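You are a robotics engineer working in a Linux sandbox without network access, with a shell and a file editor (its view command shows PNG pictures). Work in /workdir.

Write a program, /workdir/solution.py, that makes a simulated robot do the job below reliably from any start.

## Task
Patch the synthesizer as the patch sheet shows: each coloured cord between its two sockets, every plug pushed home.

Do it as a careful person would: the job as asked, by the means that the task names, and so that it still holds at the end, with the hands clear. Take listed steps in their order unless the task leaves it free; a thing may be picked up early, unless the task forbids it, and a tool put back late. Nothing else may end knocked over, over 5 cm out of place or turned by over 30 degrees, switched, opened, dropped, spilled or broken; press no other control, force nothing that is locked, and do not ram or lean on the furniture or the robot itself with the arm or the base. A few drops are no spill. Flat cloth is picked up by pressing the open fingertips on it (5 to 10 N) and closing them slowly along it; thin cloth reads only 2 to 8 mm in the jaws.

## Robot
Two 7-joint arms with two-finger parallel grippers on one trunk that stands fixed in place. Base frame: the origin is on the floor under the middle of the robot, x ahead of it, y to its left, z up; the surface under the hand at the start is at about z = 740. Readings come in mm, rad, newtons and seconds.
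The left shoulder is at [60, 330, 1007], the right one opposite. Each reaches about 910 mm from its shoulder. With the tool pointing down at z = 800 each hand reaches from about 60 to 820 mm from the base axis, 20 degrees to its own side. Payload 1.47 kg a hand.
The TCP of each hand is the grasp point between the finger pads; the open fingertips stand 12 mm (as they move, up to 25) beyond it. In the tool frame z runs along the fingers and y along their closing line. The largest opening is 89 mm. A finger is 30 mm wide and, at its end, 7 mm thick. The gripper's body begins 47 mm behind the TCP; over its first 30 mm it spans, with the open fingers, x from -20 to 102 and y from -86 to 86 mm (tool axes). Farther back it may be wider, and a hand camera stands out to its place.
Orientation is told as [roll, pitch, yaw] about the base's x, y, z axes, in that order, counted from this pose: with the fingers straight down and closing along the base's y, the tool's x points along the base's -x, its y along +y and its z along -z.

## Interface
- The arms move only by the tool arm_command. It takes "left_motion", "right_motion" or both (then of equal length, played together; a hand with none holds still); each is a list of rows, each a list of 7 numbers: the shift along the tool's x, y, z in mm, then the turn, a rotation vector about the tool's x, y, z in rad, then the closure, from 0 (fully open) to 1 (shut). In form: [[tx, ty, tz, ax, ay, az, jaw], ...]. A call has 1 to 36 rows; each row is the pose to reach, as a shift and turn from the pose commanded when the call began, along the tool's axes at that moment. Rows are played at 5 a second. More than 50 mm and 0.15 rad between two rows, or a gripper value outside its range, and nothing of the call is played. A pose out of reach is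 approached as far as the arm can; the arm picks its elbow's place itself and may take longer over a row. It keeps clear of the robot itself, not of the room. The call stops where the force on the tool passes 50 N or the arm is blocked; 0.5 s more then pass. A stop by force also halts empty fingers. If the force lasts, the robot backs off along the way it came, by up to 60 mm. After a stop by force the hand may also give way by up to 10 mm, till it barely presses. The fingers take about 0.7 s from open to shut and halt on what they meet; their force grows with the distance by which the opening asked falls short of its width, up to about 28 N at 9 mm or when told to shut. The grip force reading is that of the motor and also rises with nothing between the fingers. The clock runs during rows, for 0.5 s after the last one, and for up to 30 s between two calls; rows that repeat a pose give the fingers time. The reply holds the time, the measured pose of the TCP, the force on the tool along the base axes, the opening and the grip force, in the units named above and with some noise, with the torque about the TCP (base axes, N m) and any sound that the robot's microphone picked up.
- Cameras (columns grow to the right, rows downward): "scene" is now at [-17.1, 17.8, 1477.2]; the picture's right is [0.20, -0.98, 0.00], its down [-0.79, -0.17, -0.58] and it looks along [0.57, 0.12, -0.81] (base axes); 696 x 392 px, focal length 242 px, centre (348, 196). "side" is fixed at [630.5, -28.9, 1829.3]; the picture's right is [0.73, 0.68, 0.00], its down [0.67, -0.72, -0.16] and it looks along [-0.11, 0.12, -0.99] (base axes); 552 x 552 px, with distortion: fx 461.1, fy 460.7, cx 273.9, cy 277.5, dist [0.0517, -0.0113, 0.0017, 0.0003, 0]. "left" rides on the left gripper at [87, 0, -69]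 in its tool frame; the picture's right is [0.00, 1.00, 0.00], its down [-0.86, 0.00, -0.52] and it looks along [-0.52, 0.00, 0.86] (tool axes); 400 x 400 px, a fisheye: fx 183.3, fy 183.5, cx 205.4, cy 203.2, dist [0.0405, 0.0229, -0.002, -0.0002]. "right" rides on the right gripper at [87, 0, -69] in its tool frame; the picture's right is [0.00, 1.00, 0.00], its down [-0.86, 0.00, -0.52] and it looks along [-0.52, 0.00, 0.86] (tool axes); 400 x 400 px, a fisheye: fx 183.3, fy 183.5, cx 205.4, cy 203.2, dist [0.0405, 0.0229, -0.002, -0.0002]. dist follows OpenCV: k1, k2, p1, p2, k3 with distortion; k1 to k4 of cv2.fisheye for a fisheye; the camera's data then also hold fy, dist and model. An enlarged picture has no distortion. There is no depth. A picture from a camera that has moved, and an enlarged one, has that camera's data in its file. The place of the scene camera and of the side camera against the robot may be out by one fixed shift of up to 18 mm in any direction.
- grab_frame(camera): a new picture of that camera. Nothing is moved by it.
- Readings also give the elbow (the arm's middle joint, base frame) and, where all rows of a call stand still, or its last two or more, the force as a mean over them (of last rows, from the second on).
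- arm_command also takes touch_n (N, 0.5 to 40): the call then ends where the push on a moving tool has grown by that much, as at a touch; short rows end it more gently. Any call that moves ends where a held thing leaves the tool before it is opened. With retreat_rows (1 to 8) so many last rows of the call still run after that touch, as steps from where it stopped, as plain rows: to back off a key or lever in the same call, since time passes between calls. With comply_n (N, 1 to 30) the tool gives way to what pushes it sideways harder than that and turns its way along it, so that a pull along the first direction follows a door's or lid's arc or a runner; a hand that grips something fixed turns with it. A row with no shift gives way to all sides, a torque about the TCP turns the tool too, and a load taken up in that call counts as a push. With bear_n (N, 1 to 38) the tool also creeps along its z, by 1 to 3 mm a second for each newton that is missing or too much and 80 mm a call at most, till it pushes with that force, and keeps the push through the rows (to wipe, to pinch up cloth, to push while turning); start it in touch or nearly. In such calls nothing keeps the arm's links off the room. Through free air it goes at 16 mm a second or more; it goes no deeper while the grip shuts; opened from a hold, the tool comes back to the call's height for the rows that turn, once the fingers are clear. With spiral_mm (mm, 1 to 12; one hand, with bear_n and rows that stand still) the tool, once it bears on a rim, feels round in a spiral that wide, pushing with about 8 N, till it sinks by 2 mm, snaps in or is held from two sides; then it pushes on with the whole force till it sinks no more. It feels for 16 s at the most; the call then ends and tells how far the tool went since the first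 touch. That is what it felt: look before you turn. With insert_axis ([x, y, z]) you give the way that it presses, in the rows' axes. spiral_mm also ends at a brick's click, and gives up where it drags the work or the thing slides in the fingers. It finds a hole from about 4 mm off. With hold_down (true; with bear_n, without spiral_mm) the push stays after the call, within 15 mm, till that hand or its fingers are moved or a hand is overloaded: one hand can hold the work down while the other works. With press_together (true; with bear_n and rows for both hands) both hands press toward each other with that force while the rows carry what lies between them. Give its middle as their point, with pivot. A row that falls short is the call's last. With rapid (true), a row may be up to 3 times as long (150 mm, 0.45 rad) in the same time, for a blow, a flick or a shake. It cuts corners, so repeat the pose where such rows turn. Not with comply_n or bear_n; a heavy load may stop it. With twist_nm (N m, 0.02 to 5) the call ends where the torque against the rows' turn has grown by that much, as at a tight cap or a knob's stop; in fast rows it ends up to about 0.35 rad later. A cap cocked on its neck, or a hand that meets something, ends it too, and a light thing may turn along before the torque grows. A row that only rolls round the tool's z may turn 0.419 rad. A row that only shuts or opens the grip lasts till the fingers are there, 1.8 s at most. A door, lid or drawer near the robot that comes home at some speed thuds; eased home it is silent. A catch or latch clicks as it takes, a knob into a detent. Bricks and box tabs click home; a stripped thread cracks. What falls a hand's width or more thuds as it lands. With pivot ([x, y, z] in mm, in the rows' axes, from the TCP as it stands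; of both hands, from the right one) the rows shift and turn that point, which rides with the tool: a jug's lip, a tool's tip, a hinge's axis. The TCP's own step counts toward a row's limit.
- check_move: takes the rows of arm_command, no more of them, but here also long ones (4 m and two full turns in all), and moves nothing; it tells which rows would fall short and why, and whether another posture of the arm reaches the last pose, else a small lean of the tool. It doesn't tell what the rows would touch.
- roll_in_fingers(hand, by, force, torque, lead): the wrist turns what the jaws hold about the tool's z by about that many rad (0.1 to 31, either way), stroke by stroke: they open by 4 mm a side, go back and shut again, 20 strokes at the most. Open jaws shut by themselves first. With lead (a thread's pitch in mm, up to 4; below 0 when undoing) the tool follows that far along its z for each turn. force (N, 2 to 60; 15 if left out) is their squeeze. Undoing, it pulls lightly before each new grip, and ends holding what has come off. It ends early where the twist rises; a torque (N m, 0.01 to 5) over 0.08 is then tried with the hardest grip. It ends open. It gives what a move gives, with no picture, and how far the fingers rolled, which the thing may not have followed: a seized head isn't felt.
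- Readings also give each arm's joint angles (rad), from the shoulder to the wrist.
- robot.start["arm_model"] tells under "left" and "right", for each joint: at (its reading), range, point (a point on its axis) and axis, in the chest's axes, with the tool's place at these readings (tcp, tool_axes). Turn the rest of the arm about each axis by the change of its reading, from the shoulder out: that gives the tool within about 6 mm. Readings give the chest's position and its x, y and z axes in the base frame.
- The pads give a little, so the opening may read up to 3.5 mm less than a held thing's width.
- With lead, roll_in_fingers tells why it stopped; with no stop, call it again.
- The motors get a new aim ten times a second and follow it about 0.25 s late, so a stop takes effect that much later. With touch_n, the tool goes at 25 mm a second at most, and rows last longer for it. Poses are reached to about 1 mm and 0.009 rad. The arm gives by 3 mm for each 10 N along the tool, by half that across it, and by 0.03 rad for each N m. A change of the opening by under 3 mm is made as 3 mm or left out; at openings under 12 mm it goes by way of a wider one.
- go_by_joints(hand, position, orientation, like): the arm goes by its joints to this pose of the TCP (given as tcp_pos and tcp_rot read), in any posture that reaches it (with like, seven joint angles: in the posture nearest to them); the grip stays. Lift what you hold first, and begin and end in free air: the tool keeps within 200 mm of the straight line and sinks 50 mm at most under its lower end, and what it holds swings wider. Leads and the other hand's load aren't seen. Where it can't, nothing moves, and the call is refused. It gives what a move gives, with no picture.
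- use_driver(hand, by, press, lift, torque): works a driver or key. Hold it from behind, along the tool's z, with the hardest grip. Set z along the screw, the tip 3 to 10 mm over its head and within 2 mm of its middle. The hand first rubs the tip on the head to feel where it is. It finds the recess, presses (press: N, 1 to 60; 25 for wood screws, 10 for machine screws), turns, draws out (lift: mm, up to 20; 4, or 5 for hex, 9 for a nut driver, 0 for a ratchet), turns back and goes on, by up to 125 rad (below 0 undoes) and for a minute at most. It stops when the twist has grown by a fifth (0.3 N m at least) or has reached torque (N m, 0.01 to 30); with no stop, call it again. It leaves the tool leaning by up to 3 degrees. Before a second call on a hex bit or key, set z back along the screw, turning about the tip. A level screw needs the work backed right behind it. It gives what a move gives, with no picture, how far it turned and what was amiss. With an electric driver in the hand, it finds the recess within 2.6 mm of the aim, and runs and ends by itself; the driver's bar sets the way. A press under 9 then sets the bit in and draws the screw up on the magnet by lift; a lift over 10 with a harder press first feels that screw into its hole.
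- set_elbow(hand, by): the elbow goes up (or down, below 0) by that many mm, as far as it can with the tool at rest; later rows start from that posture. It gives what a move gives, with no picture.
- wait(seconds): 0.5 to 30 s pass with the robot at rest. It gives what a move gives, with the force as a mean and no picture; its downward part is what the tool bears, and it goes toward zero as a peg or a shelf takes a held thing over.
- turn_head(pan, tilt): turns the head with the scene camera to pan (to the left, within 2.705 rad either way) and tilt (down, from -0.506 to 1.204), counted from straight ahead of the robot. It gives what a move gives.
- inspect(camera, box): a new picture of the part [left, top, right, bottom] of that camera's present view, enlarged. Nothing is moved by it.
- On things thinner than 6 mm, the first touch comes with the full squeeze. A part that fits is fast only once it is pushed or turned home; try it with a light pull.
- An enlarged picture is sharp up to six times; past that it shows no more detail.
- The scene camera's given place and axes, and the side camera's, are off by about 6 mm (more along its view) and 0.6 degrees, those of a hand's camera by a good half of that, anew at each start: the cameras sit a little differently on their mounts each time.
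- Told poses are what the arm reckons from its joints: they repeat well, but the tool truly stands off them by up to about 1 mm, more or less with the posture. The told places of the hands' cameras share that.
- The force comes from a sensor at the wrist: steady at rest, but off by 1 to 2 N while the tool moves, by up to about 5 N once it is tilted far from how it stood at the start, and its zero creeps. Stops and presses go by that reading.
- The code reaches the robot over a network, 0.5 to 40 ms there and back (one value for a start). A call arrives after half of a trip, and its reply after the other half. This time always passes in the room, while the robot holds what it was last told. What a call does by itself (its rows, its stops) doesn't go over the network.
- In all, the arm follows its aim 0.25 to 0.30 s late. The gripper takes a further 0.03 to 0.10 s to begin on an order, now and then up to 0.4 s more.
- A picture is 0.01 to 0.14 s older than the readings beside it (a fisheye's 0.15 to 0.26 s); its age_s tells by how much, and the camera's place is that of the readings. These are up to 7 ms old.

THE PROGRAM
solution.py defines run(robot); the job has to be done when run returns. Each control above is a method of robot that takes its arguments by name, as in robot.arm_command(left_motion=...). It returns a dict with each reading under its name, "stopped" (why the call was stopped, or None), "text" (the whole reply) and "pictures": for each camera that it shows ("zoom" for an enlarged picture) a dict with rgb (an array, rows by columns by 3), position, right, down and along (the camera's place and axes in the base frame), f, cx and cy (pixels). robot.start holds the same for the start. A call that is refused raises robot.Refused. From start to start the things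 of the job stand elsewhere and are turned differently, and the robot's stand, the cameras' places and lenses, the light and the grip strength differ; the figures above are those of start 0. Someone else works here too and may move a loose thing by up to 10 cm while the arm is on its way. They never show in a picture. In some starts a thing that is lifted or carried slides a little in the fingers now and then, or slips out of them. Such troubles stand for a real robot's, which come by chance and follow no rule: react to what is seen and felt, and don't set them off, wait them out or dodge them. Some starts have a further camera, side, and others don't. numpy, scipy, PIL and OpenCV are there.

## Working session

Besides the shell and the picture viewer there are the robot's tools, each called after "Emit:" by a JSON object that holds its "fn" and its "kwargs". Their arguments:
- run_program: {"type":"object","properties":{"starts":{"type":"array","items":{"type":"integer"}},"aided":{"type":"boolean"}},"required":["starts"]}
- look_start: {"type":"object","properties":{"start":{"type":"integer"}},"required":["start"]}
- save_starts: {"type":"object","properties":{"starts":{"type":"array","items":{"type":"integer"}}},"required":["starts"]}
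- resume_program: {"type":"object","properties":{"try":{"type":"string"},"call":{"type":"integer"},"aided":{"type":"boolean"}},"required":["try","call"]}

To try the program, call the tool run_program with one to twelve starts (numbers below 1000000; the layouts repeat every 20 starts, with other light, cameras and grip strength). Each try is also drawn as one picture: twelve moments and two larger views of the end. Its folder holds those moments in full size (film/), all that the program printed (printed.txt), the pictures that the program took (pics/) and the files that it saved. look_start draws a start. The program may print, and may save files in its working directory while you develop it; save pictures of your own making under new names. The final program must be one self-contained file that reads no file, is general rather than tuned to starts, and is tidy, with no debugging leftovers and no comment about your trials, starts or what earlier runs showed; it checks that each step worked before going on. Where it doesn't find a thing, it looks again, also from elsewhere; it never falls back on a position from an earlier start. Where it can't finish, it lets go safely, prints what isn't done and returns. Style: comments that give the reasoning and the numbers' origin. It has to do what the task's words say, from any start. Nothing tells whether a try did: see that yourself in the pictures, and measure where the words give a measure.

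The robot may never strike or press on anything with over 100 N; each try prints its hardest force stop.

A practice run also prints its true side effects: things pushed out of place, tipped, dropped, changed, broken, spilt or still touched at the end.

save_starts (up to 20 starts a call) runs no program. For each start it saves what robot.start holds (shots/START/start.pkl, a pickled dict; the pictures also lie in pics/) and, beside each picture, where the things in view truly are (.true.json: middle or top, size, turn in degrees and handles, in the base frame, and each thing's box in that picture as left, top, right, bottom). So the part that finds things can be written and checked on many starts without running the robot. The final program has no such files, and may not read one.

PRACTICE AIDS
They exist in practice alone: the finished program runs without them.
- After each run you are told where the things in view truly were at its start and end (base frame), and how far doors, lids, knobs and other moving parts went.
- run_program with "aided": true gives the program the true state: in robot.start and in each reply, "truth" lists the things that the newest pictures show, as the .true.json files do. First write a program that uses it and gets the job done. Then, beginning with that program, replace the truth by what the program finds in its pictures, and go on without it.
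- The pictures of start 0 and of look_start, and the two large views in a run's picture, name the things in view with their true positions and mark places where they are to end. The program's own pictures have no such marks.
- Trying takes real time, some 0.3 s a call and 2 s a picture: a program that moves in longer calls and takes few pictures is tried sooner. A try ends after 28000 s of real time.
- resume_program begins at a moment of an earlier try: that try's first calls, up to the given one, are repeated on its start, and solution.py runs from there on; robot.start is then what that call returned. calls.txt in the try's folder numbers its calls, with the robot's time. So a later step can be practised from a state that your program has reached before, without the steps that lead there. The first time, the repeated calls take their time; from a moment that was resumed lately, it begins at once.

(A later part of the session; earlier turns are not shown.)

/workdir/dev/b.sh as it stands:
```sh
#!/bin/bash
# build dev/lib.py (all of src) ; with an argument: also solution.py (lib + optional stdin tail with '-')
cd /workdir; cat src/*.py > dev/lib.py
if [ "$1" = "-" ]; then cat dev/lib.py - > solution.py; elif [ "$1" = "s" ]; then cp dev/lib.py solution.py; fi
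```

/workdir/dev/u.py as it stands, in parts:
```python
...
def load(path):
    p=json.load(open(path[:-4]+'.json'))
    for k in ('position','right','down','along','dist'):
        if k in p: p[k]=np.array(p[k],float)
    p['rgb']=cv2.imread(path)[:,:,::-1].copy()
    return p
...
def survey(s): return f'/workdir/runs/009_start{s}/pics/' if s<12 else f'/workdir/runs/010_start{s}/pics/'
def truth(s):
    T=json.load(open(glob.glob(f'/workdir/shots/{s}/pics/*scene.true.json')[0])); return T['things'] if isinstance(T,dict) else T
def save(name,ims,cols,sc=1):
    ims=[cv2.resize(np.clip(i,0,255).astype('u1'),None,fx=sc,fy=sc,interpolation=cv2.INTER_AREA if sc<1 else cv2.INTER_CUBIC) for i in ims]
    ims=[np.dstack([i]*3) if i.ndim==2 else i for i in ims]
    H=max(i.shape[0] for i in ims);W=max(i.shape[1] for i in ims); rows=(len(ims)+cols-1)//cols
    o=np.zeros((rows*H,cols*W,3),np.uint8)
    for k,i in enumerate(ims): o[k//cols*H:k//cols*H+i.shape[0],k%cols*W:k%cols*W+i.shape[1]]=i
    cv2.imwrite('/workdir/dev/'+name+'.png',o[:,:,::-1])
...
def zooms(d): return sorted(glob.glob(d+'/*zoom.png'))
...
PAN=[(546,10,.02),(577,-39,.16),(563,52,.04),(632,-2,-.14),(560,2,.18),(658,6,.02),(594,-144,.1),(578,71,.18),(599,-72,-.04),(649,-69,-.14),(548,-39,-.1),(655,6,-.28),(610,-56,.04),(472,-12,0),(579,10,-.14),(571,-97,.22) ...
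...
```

```bash
cd /workdir && cat src/30_plugs.py src/40_sheet.py
```

```text
# ---------------------------------------------------------------------------------------------------- plugs

# Hue in degrees after white balance, and how far it may stray: about half the way to the next colour.
HUES = {"red": (3, 14), "orange": (30, 13), "yellow": (56, 16), "green": (132, 40), "blue": (215, 28),
        "purple": (271, 28)}
COLOURS = ("white", *HUES)


def balanced(view):
    """The picture without its colour cast: table, panel and sheet are grey, and fill most of it."""
    pixels = view.rgb[::4, ::4].reshape(-1, 3)
    top = pixels.max(1)
    grey = pixels[(pixels.min(1) > 0.68 * top) & (top > 40) & (top < 245)]
    cast = np.median(grey / grey.mean(1, keepdims=True), axis=0) if len(grey) > 100 else np.ones(3)
    rgb = (view.rgb / cast).astype(np.float32)
    return np.where(view.rgb > 250, rgb.max(2, keepdims=True), rgb)  # a channel that is cut off stays the top one


def colour_map(view, colour):
    """How much each pixel shows a cord of that colour, from 0 to 1."""
    if colour not in view.maps:
        hue, saturation, value = cv2.split(cv2.cvtColor(balanced(view), cv2.COLOR_RGB2HSV))
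        if colour == "white":  # twice as bright as the table, which is the picture's middle grey
            middle = value[(value > 35) & (value < 170)]
            table = np.median(middle) if middle.size else 100.0
            share = np.clip((value / table - 1.3) / 0.5, 0, 1) * np.clip((0.3 - saturation) / 0.1, 0, 1)
        else:  # cords have a saturation of 0.45 to 0.75
            stray = np.abs((hue - HUES[colour][0] + 180) % 360 - 180) / HUES[colour][1]
            share = np.clip((saturation * value / (value + 25) - 0.14) / 0.2, 0, 1) * np.clip(3.5 - 3 * stray, 0, 1)
        view.maps[colour] = share.astype(np.float32)
    return view.maps[colour]


class Plug:
    """A plug as seen: its middle, the way its tip points, and how well its outline fitted (1 at best)."""

    def __init__(self, colour, middle, axis, score=0.0):
        self.colour, self.middle, self.axis, self.score = colour, np.asarray(middle, float), unit(axis), score

    def at(self, along):
        return self.middle + np.multiply.outer(along, self.axis)


def outline_score(view, share, colour, middles, directions, slack):
    """For many poses at once: the colour slack mm inside the body's outline minus that slack mm outside it."""
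    sight = unit(middles - view.place)
    cosine = np.sum(sight * directions, 1, keepdims=True)
    side = unit(np.cross(directions, sight) + 1e-9)
    bulge = np.cross(side, directions) * -np.sign(cosine)  # where the front rim sticks out farthest in the picture
    lengthwise = slack / np.sqrt(np.maximum(1 - cosine ** 2, 0.2))
    inside, outside = [], []
    for along, sign in itertools.product(np.linspace(BODY_BACK + 3, BODY_FRONT - 3, 5), (1, -1)):
        inside.append(along * directions + sign * (BODY_R - slack) * side)
        outside.append(along * directions + sign * (BODY_R + slack) * side)
    # The strain relief hides the middle of the back rim; on the front one a bright pin would pass for white.
    front = (0.75, 0.85) if colour == "white" else (0.2, 0.5, 0.8)
    for end, way, places in ((BODY_FRONT, 1, front), (BODY_BACK, -1, (0.8,))):
        for aside, sign in itertools.product(places, (1, -1)):
            rim = end * directions + BODY_R * (sign * aside * side + way * np.sqrt(1 - aside ** 2) * bulge)
            inside.append(rim - way * lengthwise * directions)
            outside.append(rim + way * lengthwise * directions)
    step = view.sample(share, middles + np.array(inside)) - view.sample(share, middles + np.array(outside))
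    return step.mean(0)


def fit_plug(views, plug, shifts, tilts, rounds=(3.0, 3.0, 2.2, 2.2, 1.5, 1.5, 1.2, 1.0, 1.0, 1.0)):
    """The pose near plug whose outline fits the views best. shifts and tilts are the ways, each as long as its
    uncertainty, in which its middle and its axis are free. A cloud of poses is narrowed down round by round."""
    free = len(shifts) + len(tilts)
    random = np.random.default_rng(0)
    mean, spread = np.zeros(free), np.eye(free)
    body = plug.at((BODY_BACK + BODY_FRONT) / 2)

    def poses(cloud):
        directions = unit(plug.axis + cloud[:, len(shifts):] @ np.array(tilts))
        return body + cloud[:, :len(shifts)] @ np.array(shifts) - (BODY_BACK + BODY_FRONT) / 2 * directions, directions

    def scores(cloud, slack, soft):
        return np.mean([outline_score(v, blur(colour_map(v, plug.colour), soft / v.pixel_size(body)), plug.colour,
                                      *poses(cloud), slack) for v in views], 0)

    for slack in rounds:
        cloud = random.multivariate_normal(mean, spread, 300 * free)
        best = cloud[np.argsort(scores(cloud, slack, 0.7 * slack))[-15 * free:]]
        mean, spread = best.mean(0), 2 * np.cov(best.T) + 1e-6 * np.eye(free)
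    middle, axis = poses(mean[None])
    return Plug(plug.colour, middle[0], axis[0], float(scores(mean[None], 1.8, 0.3)[0]))


def cord_side(view, plug):
    """Above 0 when the cord leaves the plug at the end that is taken for its back. A pin is neither coloured nor,
    where it mirrors something white, does it go on beyond its 30 mm."""
    share = colour_map(view, plug.colour)
    side = unit(np.cross(plug.axis, plug.middle - view.place))
    reach = np.arange(24, 64, 3.0)
    fan = np.linspace(-1, 1, 31)[:, None] * (reach - 18) * 0.6
    body = plug.at((BODY_BACK + BODY_FRONT) / 2)
    back, front = (view.sample(share, body + way * reach[:, None] * plug.axis + fan[..., None] * side).max(0).mean()
                   for way in (-1, 1))
    return float(back - front)


def plugs_in(view, colour, grid, allowed):
    """The plugs that lie level at the allowed points of a 1 mm grid, the clearest first."""
    share = colour_map(view, colour)
    thick = cv2.filter2D(view.sample(share, grid), -1, annulus(-1, 6)) * allowed  # a cord alone fills half of this disc
    soft = blur(share, 1.5 / view.pixel_size(grid[0, 0]))
    found = []
    while thick.max() > 0.72 and len(found) < 8:
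        peak = grid[np.unravel_index(thick.argmax(), thick.shape)]
        near = np.linalg.norm(grid - peak, axis=2)
        spots = grid[(near < 14) & (thick > thick.max() - 0.12)][::3]
        ways = np.array([heading(a) for a in np.arange(36) * np.pi / 18])
        directions = np.tile(ways, (len(spots), 1))
        middles = np.repeat(spots, len(ways), 0) - (BODY_BACK + BODY_FRONT) / 2 * directions
        best = outline_score(view, soft, colour, middles, directions, 2.5).argmax()
        plug = Plug(colour, middles[best], directions[best])
        if cord_side(view, plug) < 0:
            plug = Plug(colour, plug.at(BODY_BACK + BODY_FRONT), -plug.axis)
        plug = fit_plug([view], plug, 2 * np.eye(3)[:2], [0.1 * np.cross(UP, plug.axis)], (2.2, 1.5, 1.5, 1.2, 1.2))
        thick[(near < 6) | (distance_to_segment(grid, *plug.at([BODY_BACK - 5, BODY_FRONT])) < 10)] = 0
        found.append(plug)
    return sorted((p for p in found if p.score > 0.45), key=lambda p: -p.score)


# ---------------------------------------------------------------------------------------------------- sheet and table

# The sheet, measured in the head camera's pictures: 420 x 300 mm, leaning back, with the sockets drawn as a lattice.
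SHEET_HALF, SHEET_HEIGHT, SHEET_LEAN = 210.0, 300.0, 0.54
MARKS = np.array([((2.5 - col) * 65.0, 219.0 - 48.0 * row) for row, col in SOCKETS])


class Sheet:
    """Where the patch sheet stands: the middle of its lower edge, and the heading that it leans to."""

    def __init__(self, foot, yaw):
        self.foot, self.yaw, self.left = np.array(foot, float), yaw, heading(yaw + np.pi / 2)
        self.up = np.cos(SHEET_LEAN) * UP + np.sin(SHEET_LEAN) * heading(yaw)

    def marks(self):
        return self.foot + MARKS[:, :1] * self.left + MARKS[:, 1:] * self.up

    def distance(self, points):
        offset = points - self.foot
        nearest = (np.clip(offset @ self.left, -SHEET_HALF, SHEET_HALF)[..., None] * self.left
                   + np.clip(offset @ self.up, 0, SHEET_HEIGHT)[..., None] * self.up)
        return np.linalg.norm(offset - nearest, axis=-1)

    def hides(self, view, points, margin):
        return self.distance(view.on_plane(view.project(points), self.foot, np.cross(self.left, self.up))) < margin


def disc(radius):
    n = max(1, int(round(radius)))
    return cv2.getStructuringElement(cv2.MORPH_ELLIPSE, (2 * n + 1, 2 * n + 1))


def read_sheet(view, near):
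    """The sheet's place and the two sockets of each colour, or None unless every cord has just two.
    A socket is drawn as a disc of 10 mm radius in its cord's colour, or as a grey dot of 4.5 mm if it stays empty."""
    mm = 1 / view.pixel_size(near + 150 * UP)
    discs = {c: cv2.erode(colour_map(view, c), disc(4.5 * mm)) for c in HUES}  # the drawn cords are thinner than this
    light = np.log(view.grey() + 8)
    around = cv2.erode(light, (annulus(7 * mm, 8.5 * mm) > 1e-3).astype(np.uint8))
    dots = cv2.dilate(np.clip((around - blur(light, 1.5 * mm)) / 0.3, 0, 1), disc(3 * mm))
    marked = blur(cv2.dilate(np.max([dots, *discs.values()], 0), disc(2 * mm)), 3 * mm)
    feet = level_grid(near, 220, 330, 5.0).reshape(-1, 1, 3)
    best = (0, None)
    for yaw in np.arange(-0.8, 0.8, 0.04):
        total = view.sample(marked, feet + Sheet(np.zeros(3), yaw).marks()).sum(1)
        if total.max() > best[0]:
            best = (total.max(), Sheet(feet[total.argmax(), 0], yaw))
    if best[0] < 8:
        return None
    sheet = best[1]
    patch = {colour: [] for colour in COLOURS}
    for socket, mark in zip(SOCKETS, sheet.marks()):
        shares = {name: view.sample(cv2.dilate(share, disc(6 * mm)), mark[None, None])[0, 0]
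                  for name, share in (*discs.items(), (None, dots))}
        name = max(shares, key=shares.get)
        if shares[name] < 0.5:
            patch["white"].append(socket)
        elif name:
            patch[name].append(socket)
    patch = {colour: sockets for colour, sockets in patch.items() if sockets}
    return (sheet, patch) if patch and all(len(sockets) == 2 for sockets in patch.values()) else None


def find_table(view, panel):
    """The table top's outline: the rectangle around the even grey that surrounds the synthesizer."""
    grid = level_grid(np.array([panel.middle[0], panel.middle[1], TABLE_Z]), 600, 1000, 4.0)
    rgb = view.sample(balanced(view), grid)
    value = rgb.max(2)
    level = np.median(value[np.abs(panel.outside(grid) - 80) < 50])
    grey = (value > 0.55 * level) & (value < 1.6 * level) & (rgb.min(2) > 0.82 * value)
    labels = cv2.connectedComponents(cv2.morphologyEx(grey.astype(np.uint8), cv2.MORPH_OPEN, disc(4)))[1]
    top = np.isin(labels, np.setdiff1d(labels[panel.outside(grid) < 60], [0]))
    return cv2.boxPoints(cv2.minAreaRect(grid[top][:, :2].astype(np.float32)))


def inside(outline, points):
    """How far the points lie inside a rectangle given by its corners."""
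    middle = outline.mean(0)
    sides = np.array([outline[1] - outline[0], outline[2] - outline[1]])
    return (np.linalg.norm(sides, axis=1) / 2 - np.abs((np.asarray(points)[..., :2] - middle) @ unit(sides).T)).min(-1)
```

```bash
cd /workdir && cat src/50_arm.py src/55_body.py dev/u.py dev/z.py
```

```text
# ---------------------------------------------------------------------------------------------------- kinematics

# The hand as balls (x, y, z, radius in tool axes), fitted to its outline with the fingers half open.
HAND_BALLS = np.array([(0, 0, -18, 30), (0, 48, -42, 20), (0, -48, -42, 20), (0, 18, -78, 38), (0, -18, -78, 38),
                       (0, 0, -122, 48), (-42, 0, -98, 24), (93, 0, -80, 21), (60, 0, -104, 10), (0, 0, -170, 46),
                       (0, 0, -220, 46), (0, 0, -262, 50)], float)
LINK_R = 55.0


class Arm:
    """One arm's kinematics, from the robot's own model."""

    def __init__(self, model, chest):
        self.at = np.array(model["at"])
        self.low, self.high = np.array(model["range"]).T
        self.points = np.array(model["point"]) + chest
        self.axis = unit(model["axis"])
        self.skew = np.array([np.cross(np.eye(3), a) for a in self.axis])
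        self.tcp = np.array(model["tcp"]) + chest
        self.tool = turn(rotvec(np.array(model["tool_axes"]).T))
        self.shoulder = self.points[0]

    def forward(self, q):
        """The TCP, the tool's axes, and each joint's point and axis."""
        change = (q - self.at)[:, None, None]
        turns = np.eye(3) + np.sin(change) * self.skew + (1 - np.cos(change)) * (self.skew @ self.skew)
        rotation, shift = np.eye(3), np.zeros(3)
        points, directions = np.empty((7, 3)), np.empty((7, 3))
        for i in range(7):
            points[i], directions[i] = rotation @ self.points[i] + shift, rotation @ self.axis[i]
            rotation = rotation @ turns[i]
            shift = points[i] - rotation @ self.points[i]
        return rotation @ self.tcp + shift, rotation @ self.tool, points, directions

    def solve(self, place, tool, q, tidy=0.0):
        """Joint angles for a pose by least steps from q, or None. With tidy, the spare freedom is spent on
        keeping the elbow up and the joints off their limits."""
        for step in range(40):
            tcp, now, points, directions = self.forward(q)
            error = np.concatenate([(place - tcp) / 300, rotvec(tool @ now.T)])
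            miss = np.linalg.norm(error)
            if miss < 1e-3 and (not tidy or step > 15):
                return q
            jacobian = np.vstack([np.cross(directions, tcp - points).T / 300, directions.T])
            inverse = jacobian.T @ np.linalg.inv(jacobian @ jacobian.T + (1e-5 + 0.02 * miss ** 2) * np.eye(6))
            change = inverse @ error
            if tidy and step < 15:
                wish = 4 * (np.maximum(0, self.low + 0.6 - q) - np.maximum(0, q - self.high + 0.6))
                wish[2] -= q[2]
                change += tidy * (wish - inverse @ jacobian @ wish)
            q = np.clip(q + change * min(1, 0.5 / max(np.abs(change).max(), 1e-9)), self.low, self.high)
        return None

    def strain(self, q):
        """A cost that grows near the joints' limits, a straight wrist, and a stretched elbow (straight at 0.4)."""
        room = np.minimum(q - self.low, self.high - q)
        return (30 * np.sum(np.maximum(0, 0.5 - room) ** 2) + 20 * max(0, 0.45 - abs(q[5])) ** 2
                + 10 * max(0, 0.9 - q[3]) ** 2 + 0.5 * q[2] ** 2)

    def postures(self, place, tool):
        """The different elbow-up postures that reach a pose, the easiest first."""
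        swing = azimuth(place - self.shoulder) * self.axis[0, 2]
        found = []
        for (roll, bend), spin in itertools.product(((0, 1.2), (1.4, 1.2), (-1.4, 1.2)), (-1.8, 1.8)):
            q = self.solve(place, tool, np.array([swing, 0.2, 0, 1.6, roll, bend, spin]), tidy=0.3)
            if q is not None and all(np.abs(q - other).max() > 0.5 for other in found):
                found.append(q)
        return sorted(found, key=self.strain)

    def balls(self, q):
        """The arm from the elbow on as balls: rows of x, y, z, radius."""
        tcp, tool, points, _ = self.forward(q)
        forearm = np.linspace(points[3], points[4], 6)
        return np.vstack([np.column_stack([tcp + HAND_BALLS[:, :3] @ tool.T, HAND_BALLS[:, 3]]),
                          np.column_stack([forearm, np.full(len(forearm), LINK_R)])])


def gap(balls, others):
    return float((np.linalg.norm(balls[:, None, :3] - others[:, :3], axis=2) - balls[:, 3:] - others[:, 3]).min())


# ---------------------------------------------------------------------------------------------------- the robot

TOOL_AT_ZERO = np.diag([-1.0, 1.0, -1.0])  # the tool's axes at roll = pitch = yaw = 0
FULL_OPENING = 89.0
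LENS = np.array([87.0, 0.0, -69.0])        # the hand camera's place and its right, down and along, in tool axes
LENS_AXES = axes([-0.516, 0, 0.857], np.array([0.0, 1.0, 0.0]))


def between(start, end, share):
    """The pose that lies that share of the way from one pose to another."""
    return start[0] + share * (end[0] - start[0]), start[1] @ turn(share * rotvec(start[1].T @ end[1]))


def stride(start, end, step, twist):
    """How many rows a move takes at step mm and twist rad a row."""
    return max(np.linalg.norm(end[0] - start[0]) / step, np.linalg.norm(rotvec(start[1].T @ end[1])) / twist)


class Body:
    """The robot's controls in terms of poses: a pose is the TCP's place and the tool's axes."""

    def __init__(self, robot):
        self.robot, self.reading = robot, robot.start
        chest = np.array(robot.start["chest position"])
        self.arms = {hand: Arm(robot.start["arm_model"][hand], chest) for hand in HANDS}
        self.opening = {hand: FULL_OPENING for hand in HANDS}
        self.lenses = {name: robot.start["pictures"][name] for name in ("scene", *HANDS)}
        self.fix = {name: np.zeros(6) for name in self.lenses}

    def pose(self, hand):
        return (np.array(self.reading[hand + "_tcp_pos"]),
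                Rotation.from_euler("xyz", self.reading[hand + "_tcp_rot"]).as_matrix() @ TOOL_AT_ZERO)

    def joints(self, hand):
        return np.array(self.reading[hand + "_joint angles"])

    def width(self, hand):
        return self.reading[hand + "_gripper_width"]

    def force(self, hand):
        return np.array(self.reading[hand + "_contact_force"])

    def rest(self, seconds=0.5):
        self.reading = self.robot.wait(seconds=seconds)

    def play(self, hand, poses, **options):
        """One call with a row for each pose. Rows count from the pose last commanded, which is the measured one
        only in free air; giving poses as offsets from the measured one keeps whatever push there is."""
        place, tool = self.pose(hand)
        closure = 1 - self.opening[hand] / FULL_OPENING
        rows = [[*(tool.T @ (p - place)).tolist(), *rotvec(tool.T @ t).tolist(), closure] for p, t in poses]
        self.reading = self.robot.arm_command(**{hand + "_motion": rows}, **options)
        return self.reading["stopped"]

    def glide(self, hand, *poses, step=40.0, twist=0.14, opening=None, settle=0, **options):
        """Go through the poses in straight lines, easing in and out. Returns why it was stopped, if it was."""
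        if opening is not None:
            self.opening[hand] = float(opening)
        path = [self.pose(hand), *poses]
        ends = np.cumsum([0] + [max(stride(a, b, step, twist), 1e-6) for a, b in zip(path, path[1:])])
        count = int(np.ceil(ends[-1] + (1 if ends[-1] > 2 else 0)))
        pace = np.ones(count)
        pace[[0, -1]] = 0.5
        rows = []
        for at in ends[-1] * np.cumsum(pace) / pace.sum():
            leg = min(int(np.searchsorted(ends, at)), len(poses)) - 1
            rows.append(between(path[leg], path[leg + 1], (at - ends[leg]) / (ends[leg + 1] - ends[leg])))
        rows += rows[-1:] * settle
        # 20 rows turn by less than half a turn, so that their rotation vectors never wrap.
        for part in np.array_split(np.arange(len(rows)), -(-len(rows) // 20)):
            stopped = self.play(hand, [rows[i] for i in part], **options)
            if stopped:
                return stopped
        return None

    def shift(self, hand, by, **options):
        place, tool = self.pose(hand)
        return self.glide(hand, (place + by, tool), **options)

    def grip(self, hand, opening):
        self.opening[hand] = float(opening)
        self.play(hand, [self.pose(hand)])
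        return self.width(hand)

    def swing(self, hand, q):
        """Go by the joints to a posture."""
        place, tool = self.arms[hand].forward(q)[:2]
        angles = Rotation.from_matrix(tool @ TOOL_AT_ZERO).as_euler("xyz")
        self.reading = self.robot.go_by_joints(hand=hand, position=place.tolist(), orientation=angles.tolist(),
                                               like=q.tolist())
        return self.reading["stopped"]

    def turn_head(self, pan, tilt):
        self.reading = self.robot.turn_head(pan=pan, tilt=tilt)
        self.lenses["scene"] = self.robot.grab_frame(camera="scene")["pictures"]["scene"]

    def camera(self, name):
        """A camera's place and axes before calibration. A hand's is reckoned from the tool's pose, so that what it
        sees is placed exactly relative to the tool; the place that the pictures tell strays by 0.7 mm from that."""
        if name == "scene":
            lens = self.lenses[name]
            return np.array(lens["position"]), np.column_stack([lens["right"], lens["down"], lens["along"]])
        place, tool = self.pose(name)
        return place + tool @ LENS, tool @ LENS_AXES

    def look(self, name, points, margin):
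        """An enlarged picture that holds the points with margin mm around them."""
        lens = self.lenses[name]
        place, camera_axes = self.camera(name)
        local = (np.atleast_2d(points) - place) @ camera_axes
        if name == "scene":
            flat, depth = local[:, :2] / local[:, 2:], local[:, 2:]
        else:  # a fisheye: the distance from the picture's centre goes with the angle
            aside = np.linalg.norm(local[:, :2], axis=1, keepdims=True) + 1e-6
            angle = np.arctan2(aside, local[:, 2:])
            flat = local[:, :2] / aside * angle * (1 + lens["dist"][0] * angle ** 2 + lens["dist"][1] * angle ** 4)
            depth = np.linalg.norm(local, axis=1, keepdims=True)
        pixels, room = [lens["cx"], lens["cy"]] + lens["f"] * flat, lens["f"] * margin / depth
        size = np.array(lens["rgb"].shape[1::-1])
        box = [*np.clip((pixels - room).min(0), 0, size - 20), *np.clip((pixels + room).max(0), 20, size)]
        picture = self.robot.inspect(camera=name, box=[float(b) for b in box])["pictures"]["zoom"]
        return View(picture, place, camera_axes).fixed(self.fix[name])


import json, cv2, numpy as np
def load(path):
    p=json.load(open(path[:-4]+'.json'))
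    for k in ('position','right','down','along','dist'):
        if k in p: p[k]=np.array(p[k],float)
    p['rgb']=cv2.imread(path)[:,:,::-1].copy()
    return p
def ray(p,uv):
    uv=np.atleast_2d(np.array(uv,float))
    x=(uv[:,0]-p['cx'])/p['f']; y=(uv[:,1]-p['cy'])/p.get('fy',p['f'])
    if p.get('model')=='fisheye':
        td=np.hypot(x,y); t=td.copy(); k=p['dist']
        for _ in range(10): t=td/(1+k[0]*t**2+k[1]*t**4+k[2]*t**6+k[3]*t**8)
        s=np.sin(t)/np.maximum(td,1e-9); d=np.c_[x*s,y*s,np.cos(t)]
    else: d=np.c_[x,y,np.ones(len(x))]
    d=d@np.array([p['right'],p['down'],p['along']]); return d/np.linalg.norm(d,axis=1)[:,None]
def onz(p,uv,z):
    d=ray(p,uv); return p['position']+d*((z-p['position'][2])/d[:,2])[:,None]
def tri(obs):
    A=np.zeros((3,3));b=np.zeros(3)
    for p,uv in obs:
        d=ray(p,uv)[0];M=np.eye(3)-np.outer(d,d);A+=M;b+=M@p['position']
    return np.linalg.solve(A,b)
import glob
def survey(s): return f'/workdir/runs/009_start{s}/pics/' if s<12 else f'/workdir/runs/010_start{s}/pics/'
def truth(s):
    T=json.load(open(glob.glob(f'/workdir/shots/{s}/pics/*scene.true.json')[0])); return T['things'] if isinstance(T,dict) else T
def save(name,ims,cols,sc=1):
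    ims=[cv2.resize(np.clip(i,0,255).astype('u1'),None,fx=sc,fy=sc,interpolation=cv2.INTER_AREA if sc<1 else cv2.INTER_CUBIC) for i in ims]
    ims=[np.dstack([i]*3) if i.ndim==2 else i for i in ims]
    H=max(i.shape[0] for i in ims);W=max(i.shape[1] for i in ims); rows=(len(ims)+cols-1)//cols
    o=np.zeros((rows*H,cols*W,3),np.uint8)
    for k,i in enumerate(ims): o[k//cols*H:k//cols*H+i.shape[0],k%cols*W:k%cols*W+i.shape[1]]=i
    cv2.imwrite('/workdir/dev/'+name+'.png',o[:,:,::-1])
np.set_printoptions(precision=2,suppress=True,linewidth=170)
def zooms(d): return sorted(glob.glob(d+'/*zoom.png'))
import pickle
def start(s): return pickle.load(open(f'/workdir/shots/{s}/start.pkl','rb'))
PAN=[(546,10,.02),(577,-39,.16),(563,52,.04),(632,-2,-.14),(560,2,.18),(658,6,.02),(594,-144,.1),(578,71,.18),(599,-72,-.04),(649,-69,-.14),(548,-39,-.1),(655,6,-.28),(610,-56,.04),(472,-12,0),(579,10,-.14),(571,-97,.22),(561,-21,.18),(655,-37,-.34),(623,-33,-.08),(685,-163,.3)]
def told(pic):
    import lib
    if isinstance(pic,str): pic=load(pic)
    return lib.View(pic,np.array(pic['position']),np.c_[pic['right'],pic['down'],pic['along']])
def draw_plug(im,v,p,col=(0,255,255)):
    side=np.cross(p.axis,p.middle-v.place); side/=np.linalg.norm(side)
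    pts=[p.at(a)+r*side for a,r in ((-25,7),(5,7),(5,3),(35,3),(35,-3),(5,-3),(5,-7),(-25,-7))]
    cv2.polylines(im,[np.rint(v.project(np.array(pts))*8).astype(np.int32)],True,col,1,cv2.LINE_AA,3)
#!/usr/bin/env python3
"""z.py run [first last]: montage of a run's zoom pictures, cropped square"""
import sys, cv2, numpy as np, os, glob
run=glob.glob('/workdir/runs/'+sys.argv[1]+'*')[0]
lo,hi=(int(sys.argv[2]),int(sys.argv[3])) if len(sys.argv)>3 else (1,9999)
S=int(sys.argv[4]) if len(sys.argv)>4 else 392
ims=[]
for f in sorted(glob.glob(run+'/pics/*.png')):
    n=int(os.path.basename(f).split('_')[0])
    if not lo<=n<=hi or f.endswith('scene.png'): continue
    im=cv2.imread(f);h,w=im.shape[:2]; im=cv2.resize(im[:,(w-h)//2:(w+h)//2],(S,S),interpolation=cv2.INTER_AREA)
    cv2.putText(im,os.path.basename(f)[:-4],(3,13),0,0.45,(0,255,255),1); ims.append(im)
cols=min(len(ims),1600//S); rows=(len(ims)+cols-1)//cols
o=np.zeros((rows*S,cols*S,3),np.uint8)
for k,i in enumerate(ims): o[k//cols*S:k//cols*S+S,k%cols*S:k%cols*S+S]=i
cv2.imwrite('/workdir/dev/a.png',o)
```

```bash
cd /workdir && ls dev runs | head -120 && cat dev/t9.py && cat dev/t14.py && cat dev/t17.py && tail -60 solution.py
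```

```text
dev:
a.png
b.png
b.sh
base.py
cal_obs.pkl
lib.py
m.py
mk.sh
sc0.png
sc1.png
sc2.png
sc3.png
sc4.png
sheet.py
t1.py
t10.py
t11.py
t12.py
t13.py
t14.py
t15.py
t16.py
t17.py
t2.py
t3.py
t4.py
t5.py
t6.py
t7.py
t8.py
t9.py
top0.png
top1.png
top2.png
u.py
z.py

runs:
002_start1
003_start1
004_start1
005_start1
006_start1
007_start1
008_start1
009_start0
009_start1
009_start10
009_start11
009_start2
009_start3
009_start4
009_start5
009_start6
009_start7
009_start8
009_start9
010_start12
010_start13
010_start14
010_start15
010_start16
010_start17
010_start18
010_start19
011_start1
012_start1
012_start13
012_start17
012_start19
012_start25
012_start7
from u import *; from lib import *; import lib
from scipy.optimize import least_squares
def hv(pic,pose): return View(pic,pose[0]+pose[1]@LENS,pose[1]@LENS_AXES)
def finger(v,pose):
    p,R=pose; y,z=np.meshgrid(np.arange(-16,16,.1),np.arange(12,34,.1))
    I=v.sample(v.grey(),p+np.dstack([np.full_like(y,15),y,z])@R.T)[::-1]; return np.log(I+3)
ims=[]
for s in (1,7,13,17,19,25):
  D,mid,yaw=pickle.load(open(f'../runs/012_start{s}/cal.pkl','rb'))
  P=find_panel(told(D[0][1]),[630,-50],220,330); print(P.middle,mid)
  for h in HANDS:
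   obs=[]
   for hh,pic,pose,w in D[1:]:
    if hh!=h: continue
    v=hv(pic,pose); g=level_grid(P.middle,120,180); r=np.clip(np.minimum(*ring_steps(v,g)),0,.6); best=(0,)
    for dy in (-.02,0,.02):
        off=np.rint(Panel([0,0,0],P.yaw+dy).sockets()[:,:2]).astype(int)+[120,180]
        T=sum(r[i-25:i+26,j-25:j+26] for i,j in off)
        if T.max()>best[0]: best=T.max(),Panel(P.middle+[*(np.array(np.unravel_index(T.argmax(),T.shape))-25),0],P.yaw+dy)
    uv=[ring_centre(v,p) for p in best[1].sockets()]; ok=[k for k in range(18) if uv[k] is not None]
    obs.append((v,np.array([SOCKETS[k] for k in ok]),np.array([uv[k] for k in ok])))
   for use in (3,5):
    def res(x,use):
        r=[x[:3]/3.5*.1,x[3:6]/.006*.1]
        for v,k,uv in obs[:use]:
            X=x[6:9]+(1-k[:,:1])*37*heading(x[9])+(2.5-k[:,1:])*46*heading(x[9]+np.pi/2)
            r.append((v.fixed(x[:6]).on_plane(uv,X[0])-X)[:,:2].ravel())
        if use==3: r.append([(x[8]-790)/.5*.1])
        return np.concatenate(r)
    f=least_squares(res,np.r_[np.zeros(6),P.middle,P.yaw],args=(use,),loss='soft_l1',f_scale=.2,x_scale='jac'); x=f.x
    I=np.mean([finger(hv(pic,pose).fixed(x[:6]),pose) for hh,pic,pose,w in D[1:] if hh==h+'f'],0)
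    gy=np.gradient(I[120:190].mean(0)); l,r=gy[:160].argmin(),160+gy[160:].argmax(); c=(l+r)//2
    top=np.gradient(np.r_[I[:,c-55:c-20].T,I[:,c+20:c+55].T].mean(0))[40:140].argmin()+40
    print(s,h[0],use,'fix',x[:3],np.degrees(x[3:6]),'panel',x[6:9],'%.4f'%x[9],'rms %.2f'%np.std(f.fun[6:]),'finger w %.1f y %.2f top %.1f'%((r-l)/10,(l+r)/20-16,33.9-top/10))
from u import *; from lib import *; import time,sys
ims=[]
for s in range(20):
  P=Panel([*PAN[s][:2],790],PAN[s][2]); o=''; t=time.time(); T=[x for x in truth(s) if 'plug' in x['name']]; E=[]
  for k in (0,1):
    v=told(zooms(survey(s))[k]); im=v.rgb.astype('u1')
    g=level_grid(np.array([600,320*(1-2*k),747.]),240,320)
    al=(P.outside(v.on_plane(v.project(g),P.middle))>3)&(P.outside(g)>3)&v.sees(g,3)
    for c in COLOURS:
        L=plugs_in(v,c,g,al)
        if L: o+=' %s%s'%(c[0],'/'.join('%.2f'%p.score+('' if abs(wrap(azimuth(p.axis)-np.pi))<.9 else '!') for p in L))
        for p in L:
            draw_plug(im,v,p)
            for x in T:
                if x['name'].startswith(c) and np.linalg.norm(x['centre']-p.middle)<35: E.append([*(p.middle-x['centre'])[:2],wrap(2*(azimuth(p.axis)-np.radians(x['yaw']-90)))/2*57])
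    ims.append(im)
  print(s,o,np.std(E,0).round(1),'%.1fs'%(time.time()-t))
save('a',[ims[i] for i in (4,5,12,13,26,27,36,37)],2)
from u import *; from lib import *; import time
ref=None
for s in range(20):
    Z=zooms(survey(s)); P=find_panel(told(Z[2]),[630,-50],220,330); t=time.time()
    r=read_sheet(told(Z[3]),np.array([830,-30,740.])); t=time.time()-t
    if r and ref is None: ref=r[1]; print(ref)
    T=find_table(told(sorted(glob.glob(survey(s)+'00[1-9]_scene.png'))[0]),P)
    face=print_map(told(Z[2]),face_grid(P,0,2.)); t2=time.time(); o=''
    for k in (0,1):
        Q,m=track_panel(told(Z[k]),Panel(P.middle+[60,-50,0],P.yaw+.21),face,120,.6); o+=' %s %.2f m%.2f'%((Q.middle-P.middle)[:2].round(),Q.yaw-P.yaw,m)
    print(s,r and (r[0].foot[:2],round(r[0].yaw,2),r[1]==ref),'%.1fs'%t,T.min(0).round(),(T.max(0)-T.min(0)).round(),o,'%.1f'%(time.time()-t2))
        """Go by the joints to a posture."""
        place, tool = self.arms[hand].forward(q)[:2]
        angles = Rotation.from_matrix(tool @ TOOL_AT_ZERO).as_euler("xyz")
        self.reading = self.robot.go_by_joints(hand=hand, position=place.tolist(), orientation=angles.tolist(),
                                               like=q.tolist())
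        return self.reading["stopped"]

    def turn_head(self, pan, tilt):
        self.reading = self.robot.turn_head(pan=pan, tilt=tilt)
        self.lenses["scene"] = self.robot.grab_frame(camera="scene")["pictures"]["scene"]

    def look(self, camera, points, margin):
        """An enlarged picture that holds the points with margin mm around them."""
        lens = self.lenses[camera]
        points = np.atleast_2d(points)
        if camera == "scene":
            local = (points - lens["position"]) @ np.column_stack([lens["right"], lens["down"], lens["along"]])
            flat, depth = local[:, :2] / local[:, 2:], local[:, 2:]
        else:
            place, tool = self.pose(camera)
            local = ((points - place) @ tool - LENS) @ LENS_AXES
            aside = np.linalg.norm(local[:, :2], axis=1, keepdims=True) + 1e-6
            angle = np.arctan2(aside, local[:, 2:])
            flat = local[:, :2] / aside * angle * (1 + lens["dist"][0] * angle ** 2 + lens["dist"][1] * angle ** 4)
            depth = np.linalg.norm(local, axis=1, keepdims=True)
        pixels, room = [lens["cx"], lens["cy"]] + lens["f"] * flat, lens["f"] * margin / depth
        size = np.array(lens["rgb"].shape[1::-1])
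        box = [*np.clip((pixels - room).min(0), 0, size - 20), *np.clip((pixels + room).max(0), 20, size)]
        picture = self.robot.inspect(camera=camera, box=[float(b) for b in box])["pictures"]["zoom"]
        return View(picture, self.fix[camera])


import pickle
def run(robot):
    b=Body(robot); b.turn_head(0,0.9); D=[]
    def go(h,p,R):
        qs=b.arms[h].postures(np.array(p,float),R); q0=b.joints(h)
        b.swing(h,min(qs,key=lambda q:b.arms[h].strain(q)+0.1*abs(q-q0).sum()))
    park=lambda h: go(h,[340,430*SIDE[h],1080],axes(-UP,heading(0)))
    for h in HANDS: park(h)
    v=b.look('scene',[[430,-330,790],[430,240,790],[850,-330,790],[850,240,790]],0)
    P=find_panel(v,[630,-50],220,330); D.append(('scene',v.picture,None,0))
    for h in HANDS:
        c=P.socket(2,1.5 if h=='left' else 3.5); sh=b.arms[h].shoulder; az=azimuth(c-sh)
        r=np.linalg.norm((c-sh)[:2]); c=c-heading(az)*max(0,r-690)
        go(h,c+100*UP,axes(-UP,heading(az)))
        for k,a in enumerate((0,1.7,0,-1.7)):
            b.glide(h,(c+100*UP,axes(-UP,heading(az+a))),opening=0,settle=2)
            if k==2: continue
            v=b.look(h,[c+10*P.back],110); D.append((h,v.picture,b.pose(h),b.width(h)))
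            p,R=b.pose(h); v=b.look(h,[p+R@[15,0,20]],22); D.append((h+'f',v.picture,b.pose(h),b.width(h)))
        for t in (0.5,-0.35):
            R=turn(t*heading(az+np.pi/2))@axes(-UP,heading(az-1.2))
            if t>0 and r>560: R=turn(t*heading(az))@axes(-UP,heading(az-1.2))
            b.glide(h,(c+100*UP,R),settle=2)
            v=b.look(h,[c+10*P.back],110); D.append((h,v.picture,b.pose(h),b.width(h)))
        R=axes(-UP,heading(az)); b.glide(h,(c+35*UP,R),settle=1); f0=b.force(h)
        b.shift(h,-15*UP,step=1,touch_n=2); b.rest(); print(h,'touch',b.pose(h)[0],b.force(h)-f0)
        b.shift(h,100*UP); park(h)
    pickle.dump((D,P.middle,P.yaw),open('cal.pkl','wb'))
```

View /workdir/start0/pics/000_side.png

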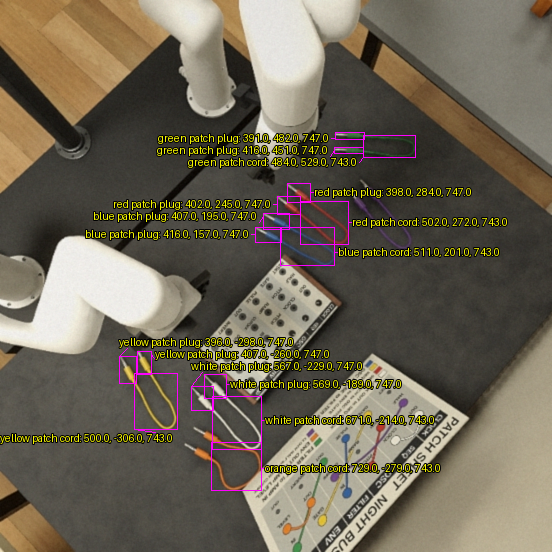

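```bash
cd /workdir/dev && ./b.sh && python3 - <<'E'
from u import *
ims=[]
for s in (0,5,17,19):
    ims.append(load(sorted(glob.glob(survey(s)+'00[1-9]_scene.png'))[0])['rgb'])
save('a',ims,2)
print(load(zooms(survey(0))[0])['rgb'].shape)
for s in range(20):
    T=truth(s)
    print(s,PAN[s],' '.join('%s(%d,%d)'%(x['name'][0],*x['centre'][:2]) for x in T if 'plug' in x['name']))
E
cat ../runs/008_start1/printed.txt | head -60
```

```text
(392, 696, 3)
0 (546, 10, 0.02) w(569,-189) w(567,-229) r(398,284) r(402,245) y(407,-260) y(396,-298) b(407,195) b(416,157) g(391,482) g(416,451)
1 (577, -39, 0.16) w(424,-96) w(417,-135) r(432,301) r(450,265) y(581,-424) y(582,-464) b(409,159) b(409,119) g(598,470) g(619,436)
2 (563, 52, 0.04) w(557,-138) w(568,-176) r(464,312) r(476,274) y(561,-324) y(538,-356) b(703,274) b(704,234) g(633,543) g(630,504)
3 (632, -2, -0.14) w(572,-184) w(566,-224) r(723,321) r(715,282) y(542,-328) y(562,-362) b(576,274) b(573,234) g(503,421) g(508,381)
4 (560, 2, 0.18) w(539,-190) w(531,-230) r(506,325) r(511,284) y(563,-394) y(541,-427) b(402,125) b(391,87) g(399,412) g(400,372)
5 (658, 6, 0.02) w(523,-152) w(506,-189) r(549,342) r(573,308) y(520,-299) y(516,-338) b(527,215) b(534,175) g(554,442) g(550,406)
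6 (594, -144, 0.1) w(565,-336) w(558,-375) r(458,157) r(484,130) y(561,-542) y(539,-575) b(586,97) b(572,60) g(479,320) g(438,268)
7 (578, 71, 0.18) w(542,-132) w(528,-169) r(502,383) r(500,343) y(576,-312) y(572,-351) b(662,293) b(662,253) g(703,512) g(704,472)
8 (599, -72, -0.04) w(523,-293) w(546,-325) r(703,224) r(701,184) y(716,-438) y(706,-476) b(602,161) b(582,127) g(512,411) g(516,371)
9 (649, -69, -0.14) w(656,-271) w(647,-310) r(562,227) r(557,187) y(710,-493) y(704,-532) b(695,148) b(695,108) g(612,420) g(591,385)
10 (548, -39, -0.1) w(554,-242) w(552,-281) r(429,189) r(442,151) y(588,-402) y(607,-436) b(628,192) b(628,152) g(658,445) g(677,410)
11 (655, 6, -0.28) w(635,-191) w(641,-230) r(748,332) r(759,294) y(517,-352) y(503,-390) b(594,286) b(585,247) g(503,375) g(525,343)
12 (610, -56, 0.04) w(522,-223) w(527,-263) r(473,145) r(493,111) y(628,-430) y(627,-469) b(670,192) b(673,152) g(684,443) g(665,409)
13 (472, -12, 0) w(507,-194) w(507,-234) r(632,284) r(619,246) y(471,-371) y(479,-410) b(483,264) b(458,233) g(549,511) g(559,473)
14 (579, 10, -0.14) w(740,-189) w(737,-228) r(649,332) r(650,292) y(648,-359) y(668,-394) b(587,252) b(595,213) g(716,488) g(723,449)
15 (571, -97, 0.22) w(557,-287) w(559,-327) r(619,222) r(631,184) y(615,-472) y(593,-506) b(483,180) b(481,140) g(429,401) g(418,363)
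16 (561, -21, 0.18) w(579,-220) w(583,-260) r(467,213) r(455,176) y(536,-404) y(516,-439) b(609,205) b(596,167) g(490,463) g(473,427)
17 (655, -37, -0.34) w(653,-233) w(651,-273) r(633,268) r(629,228) y(691,-426) y(702,-464) b(623,195) b(623,155) g(518,312) g(531,275)
18 (623, -33, -0.08) w(624,-240) w(622,-280) r(640,282) r(641,242) y(453,-314) y(447,-353) b(535,193) b(555,158) g(664,447) g(671,407)
19 (685, -163, 0.3) w(658,-342) w(659,-381) r(505,132) r(498,93) y(693,-510) y(711,-545) b(508,8) b(492,-28) g(505,343) g(506,303)
40.5 [0. 0. 0. 0. 0. 0.] {'bear_n': 20, 'pivot': [0, 0, 58]} [537.3, -18.4, 845.8] [-0.004, 0.003, -1.566] [-8.0, -5.2, 19.6] [-0.22, 0.4, 0.0] None []
42.3 [0.   0.   0.   0.04 0.   0.  ] {'bear_n': 20, 'pivot': [0, 0, 58]} [538.8, -19.1, 845.8] [-0.039, 0.01, -1.562] [-11.1, -6.7, 20.0] [-0.06, 0.31, 0.08] None []
44.1 [0.   0.   0.   0.04 0.   0.  ] {'bear_n': 20, 'pivot': [0, 0, 58]} [540.9, -20.1, 845.7] [-0.078, 0.01, -1.567] [-10.5, -7.8, 20.4] [-0.11, 0.31, 0.1] None []
45.9 [ 0.    0.    0.   -0.08  0.    0.  ] {'bear_n': 20, 'pivot': [0, 0, 58]} [537.4, -18.4, 845.4] [-0.005, 0.002, -1.565] [-8.2, -5.1, 19.4] [-0.23, 0.4, -0.03] None []
47.6 [ 0.    0.    0.   -0.04  0.    0.  ] {'bear_n': 20, 'pivot': [0, 0, 58]} [535.7, -18.6, 845.2] [0.033, 0.01, -1.567] [-6.3, -5.2, 18.3] [-0.03, 0.44, -0.09] None []
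49.4 [ 0.    0.    0.   -0.04  0.    0.  ] {'bear_n': 20, 'pivot': [0, 0, 58]} [533.4, -18.8, 844.8] [0.077, 0.012, -1.569] [-6.5, -5.4, 19.6] [0.04, 0.44, -0.12] None []
51.2 [0.   0.   0.   0.08 0.   0.  ] {'bear_n': 20, 'pivot': [0, 0, 58]} [537.4, -18.4, 844.5] [0.0, 0.007, -1.566] [-8.4, -4.9, 19.7] [-0.22, 0.42, -0.01] None []
53.0 [0.   0.   0.   0.   0.04 0.  ] {'bear_n': 20, 'pivot': [0, 0, 58]} [537.3, -20.4, 842.0] [-0.003, 0.051, -1.567] [-8.8, -5.5, 19.2] [-0.1, 0.33, 0.0] None []
54.8 [0.   0.   0.   0.   0.04 0.  ] {'bear_n': 20, 'pivot': [0, 0, 58]} [536.8, -22.8, 828.7] [0.0, 0.087, -1.569] [-5.6, -3.4, 12.1] [-0.18, 0.23, 0.01] None []
56.6 [ 0.    0.    0.    0.   -0.08  0.  ] {'bear_n': 20, 'pivot': [0, 0, 58]} [536.9, -20.6, 827.7] [-0.007, 0.005, -1.571] [-12.3, -10.5, 20.8] [-0.18, 0.28, 0.0] None []
58.3 [ 0.    0.    0.    0.   -0.04  0.  ] {'bear_n': 20, 'pivot': [0, 0, 58]} [536.8, -19.7, 827.2] [-0.007, -0.04, -1.567] [-12.8, -12.4, 19.9] [-0.23, 0.25, -0.01] None []
60.1 [ 0.    0.    0.    0.   -0.04  0.  ] {'bear_n': 20, 'pivot': [0, 0, 58]} [536.8, -18.5, 827.0] [-0.002, -0.085, -1.572] [-12.2, -13.4, 21.8] [-0.28, 0.27, -0.04] None []
61.9 [0.   0.   0.   0.   0.08 0.  ] {'bear_n': 20, 'pivot': [0, 0, 58]} [536.8, -20.2, 821.9] [-0.002, -0.005, -1.571] [-10.1, -9.3, 20.1] [-0.4, 0.28, -0.02] None ['heard: snap']
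[{'name': 'blue patch plug', 'centre': [536.0, -23.0, 795.0], 'size': [14.0, 14.0, 70.0], 'yaw': -176.0, 'tilt': 1, 'foot_top_z': [760.0, 830.0]}, {'name': 'blue patch plug', 'centre': [433.0, -36.0, 747.0], 'size': [14.0, 14.0, 70.0], 'yaw': -115.0, 'tilt': 82, 'foot_top_z': [734.0, 761.0]}]
```

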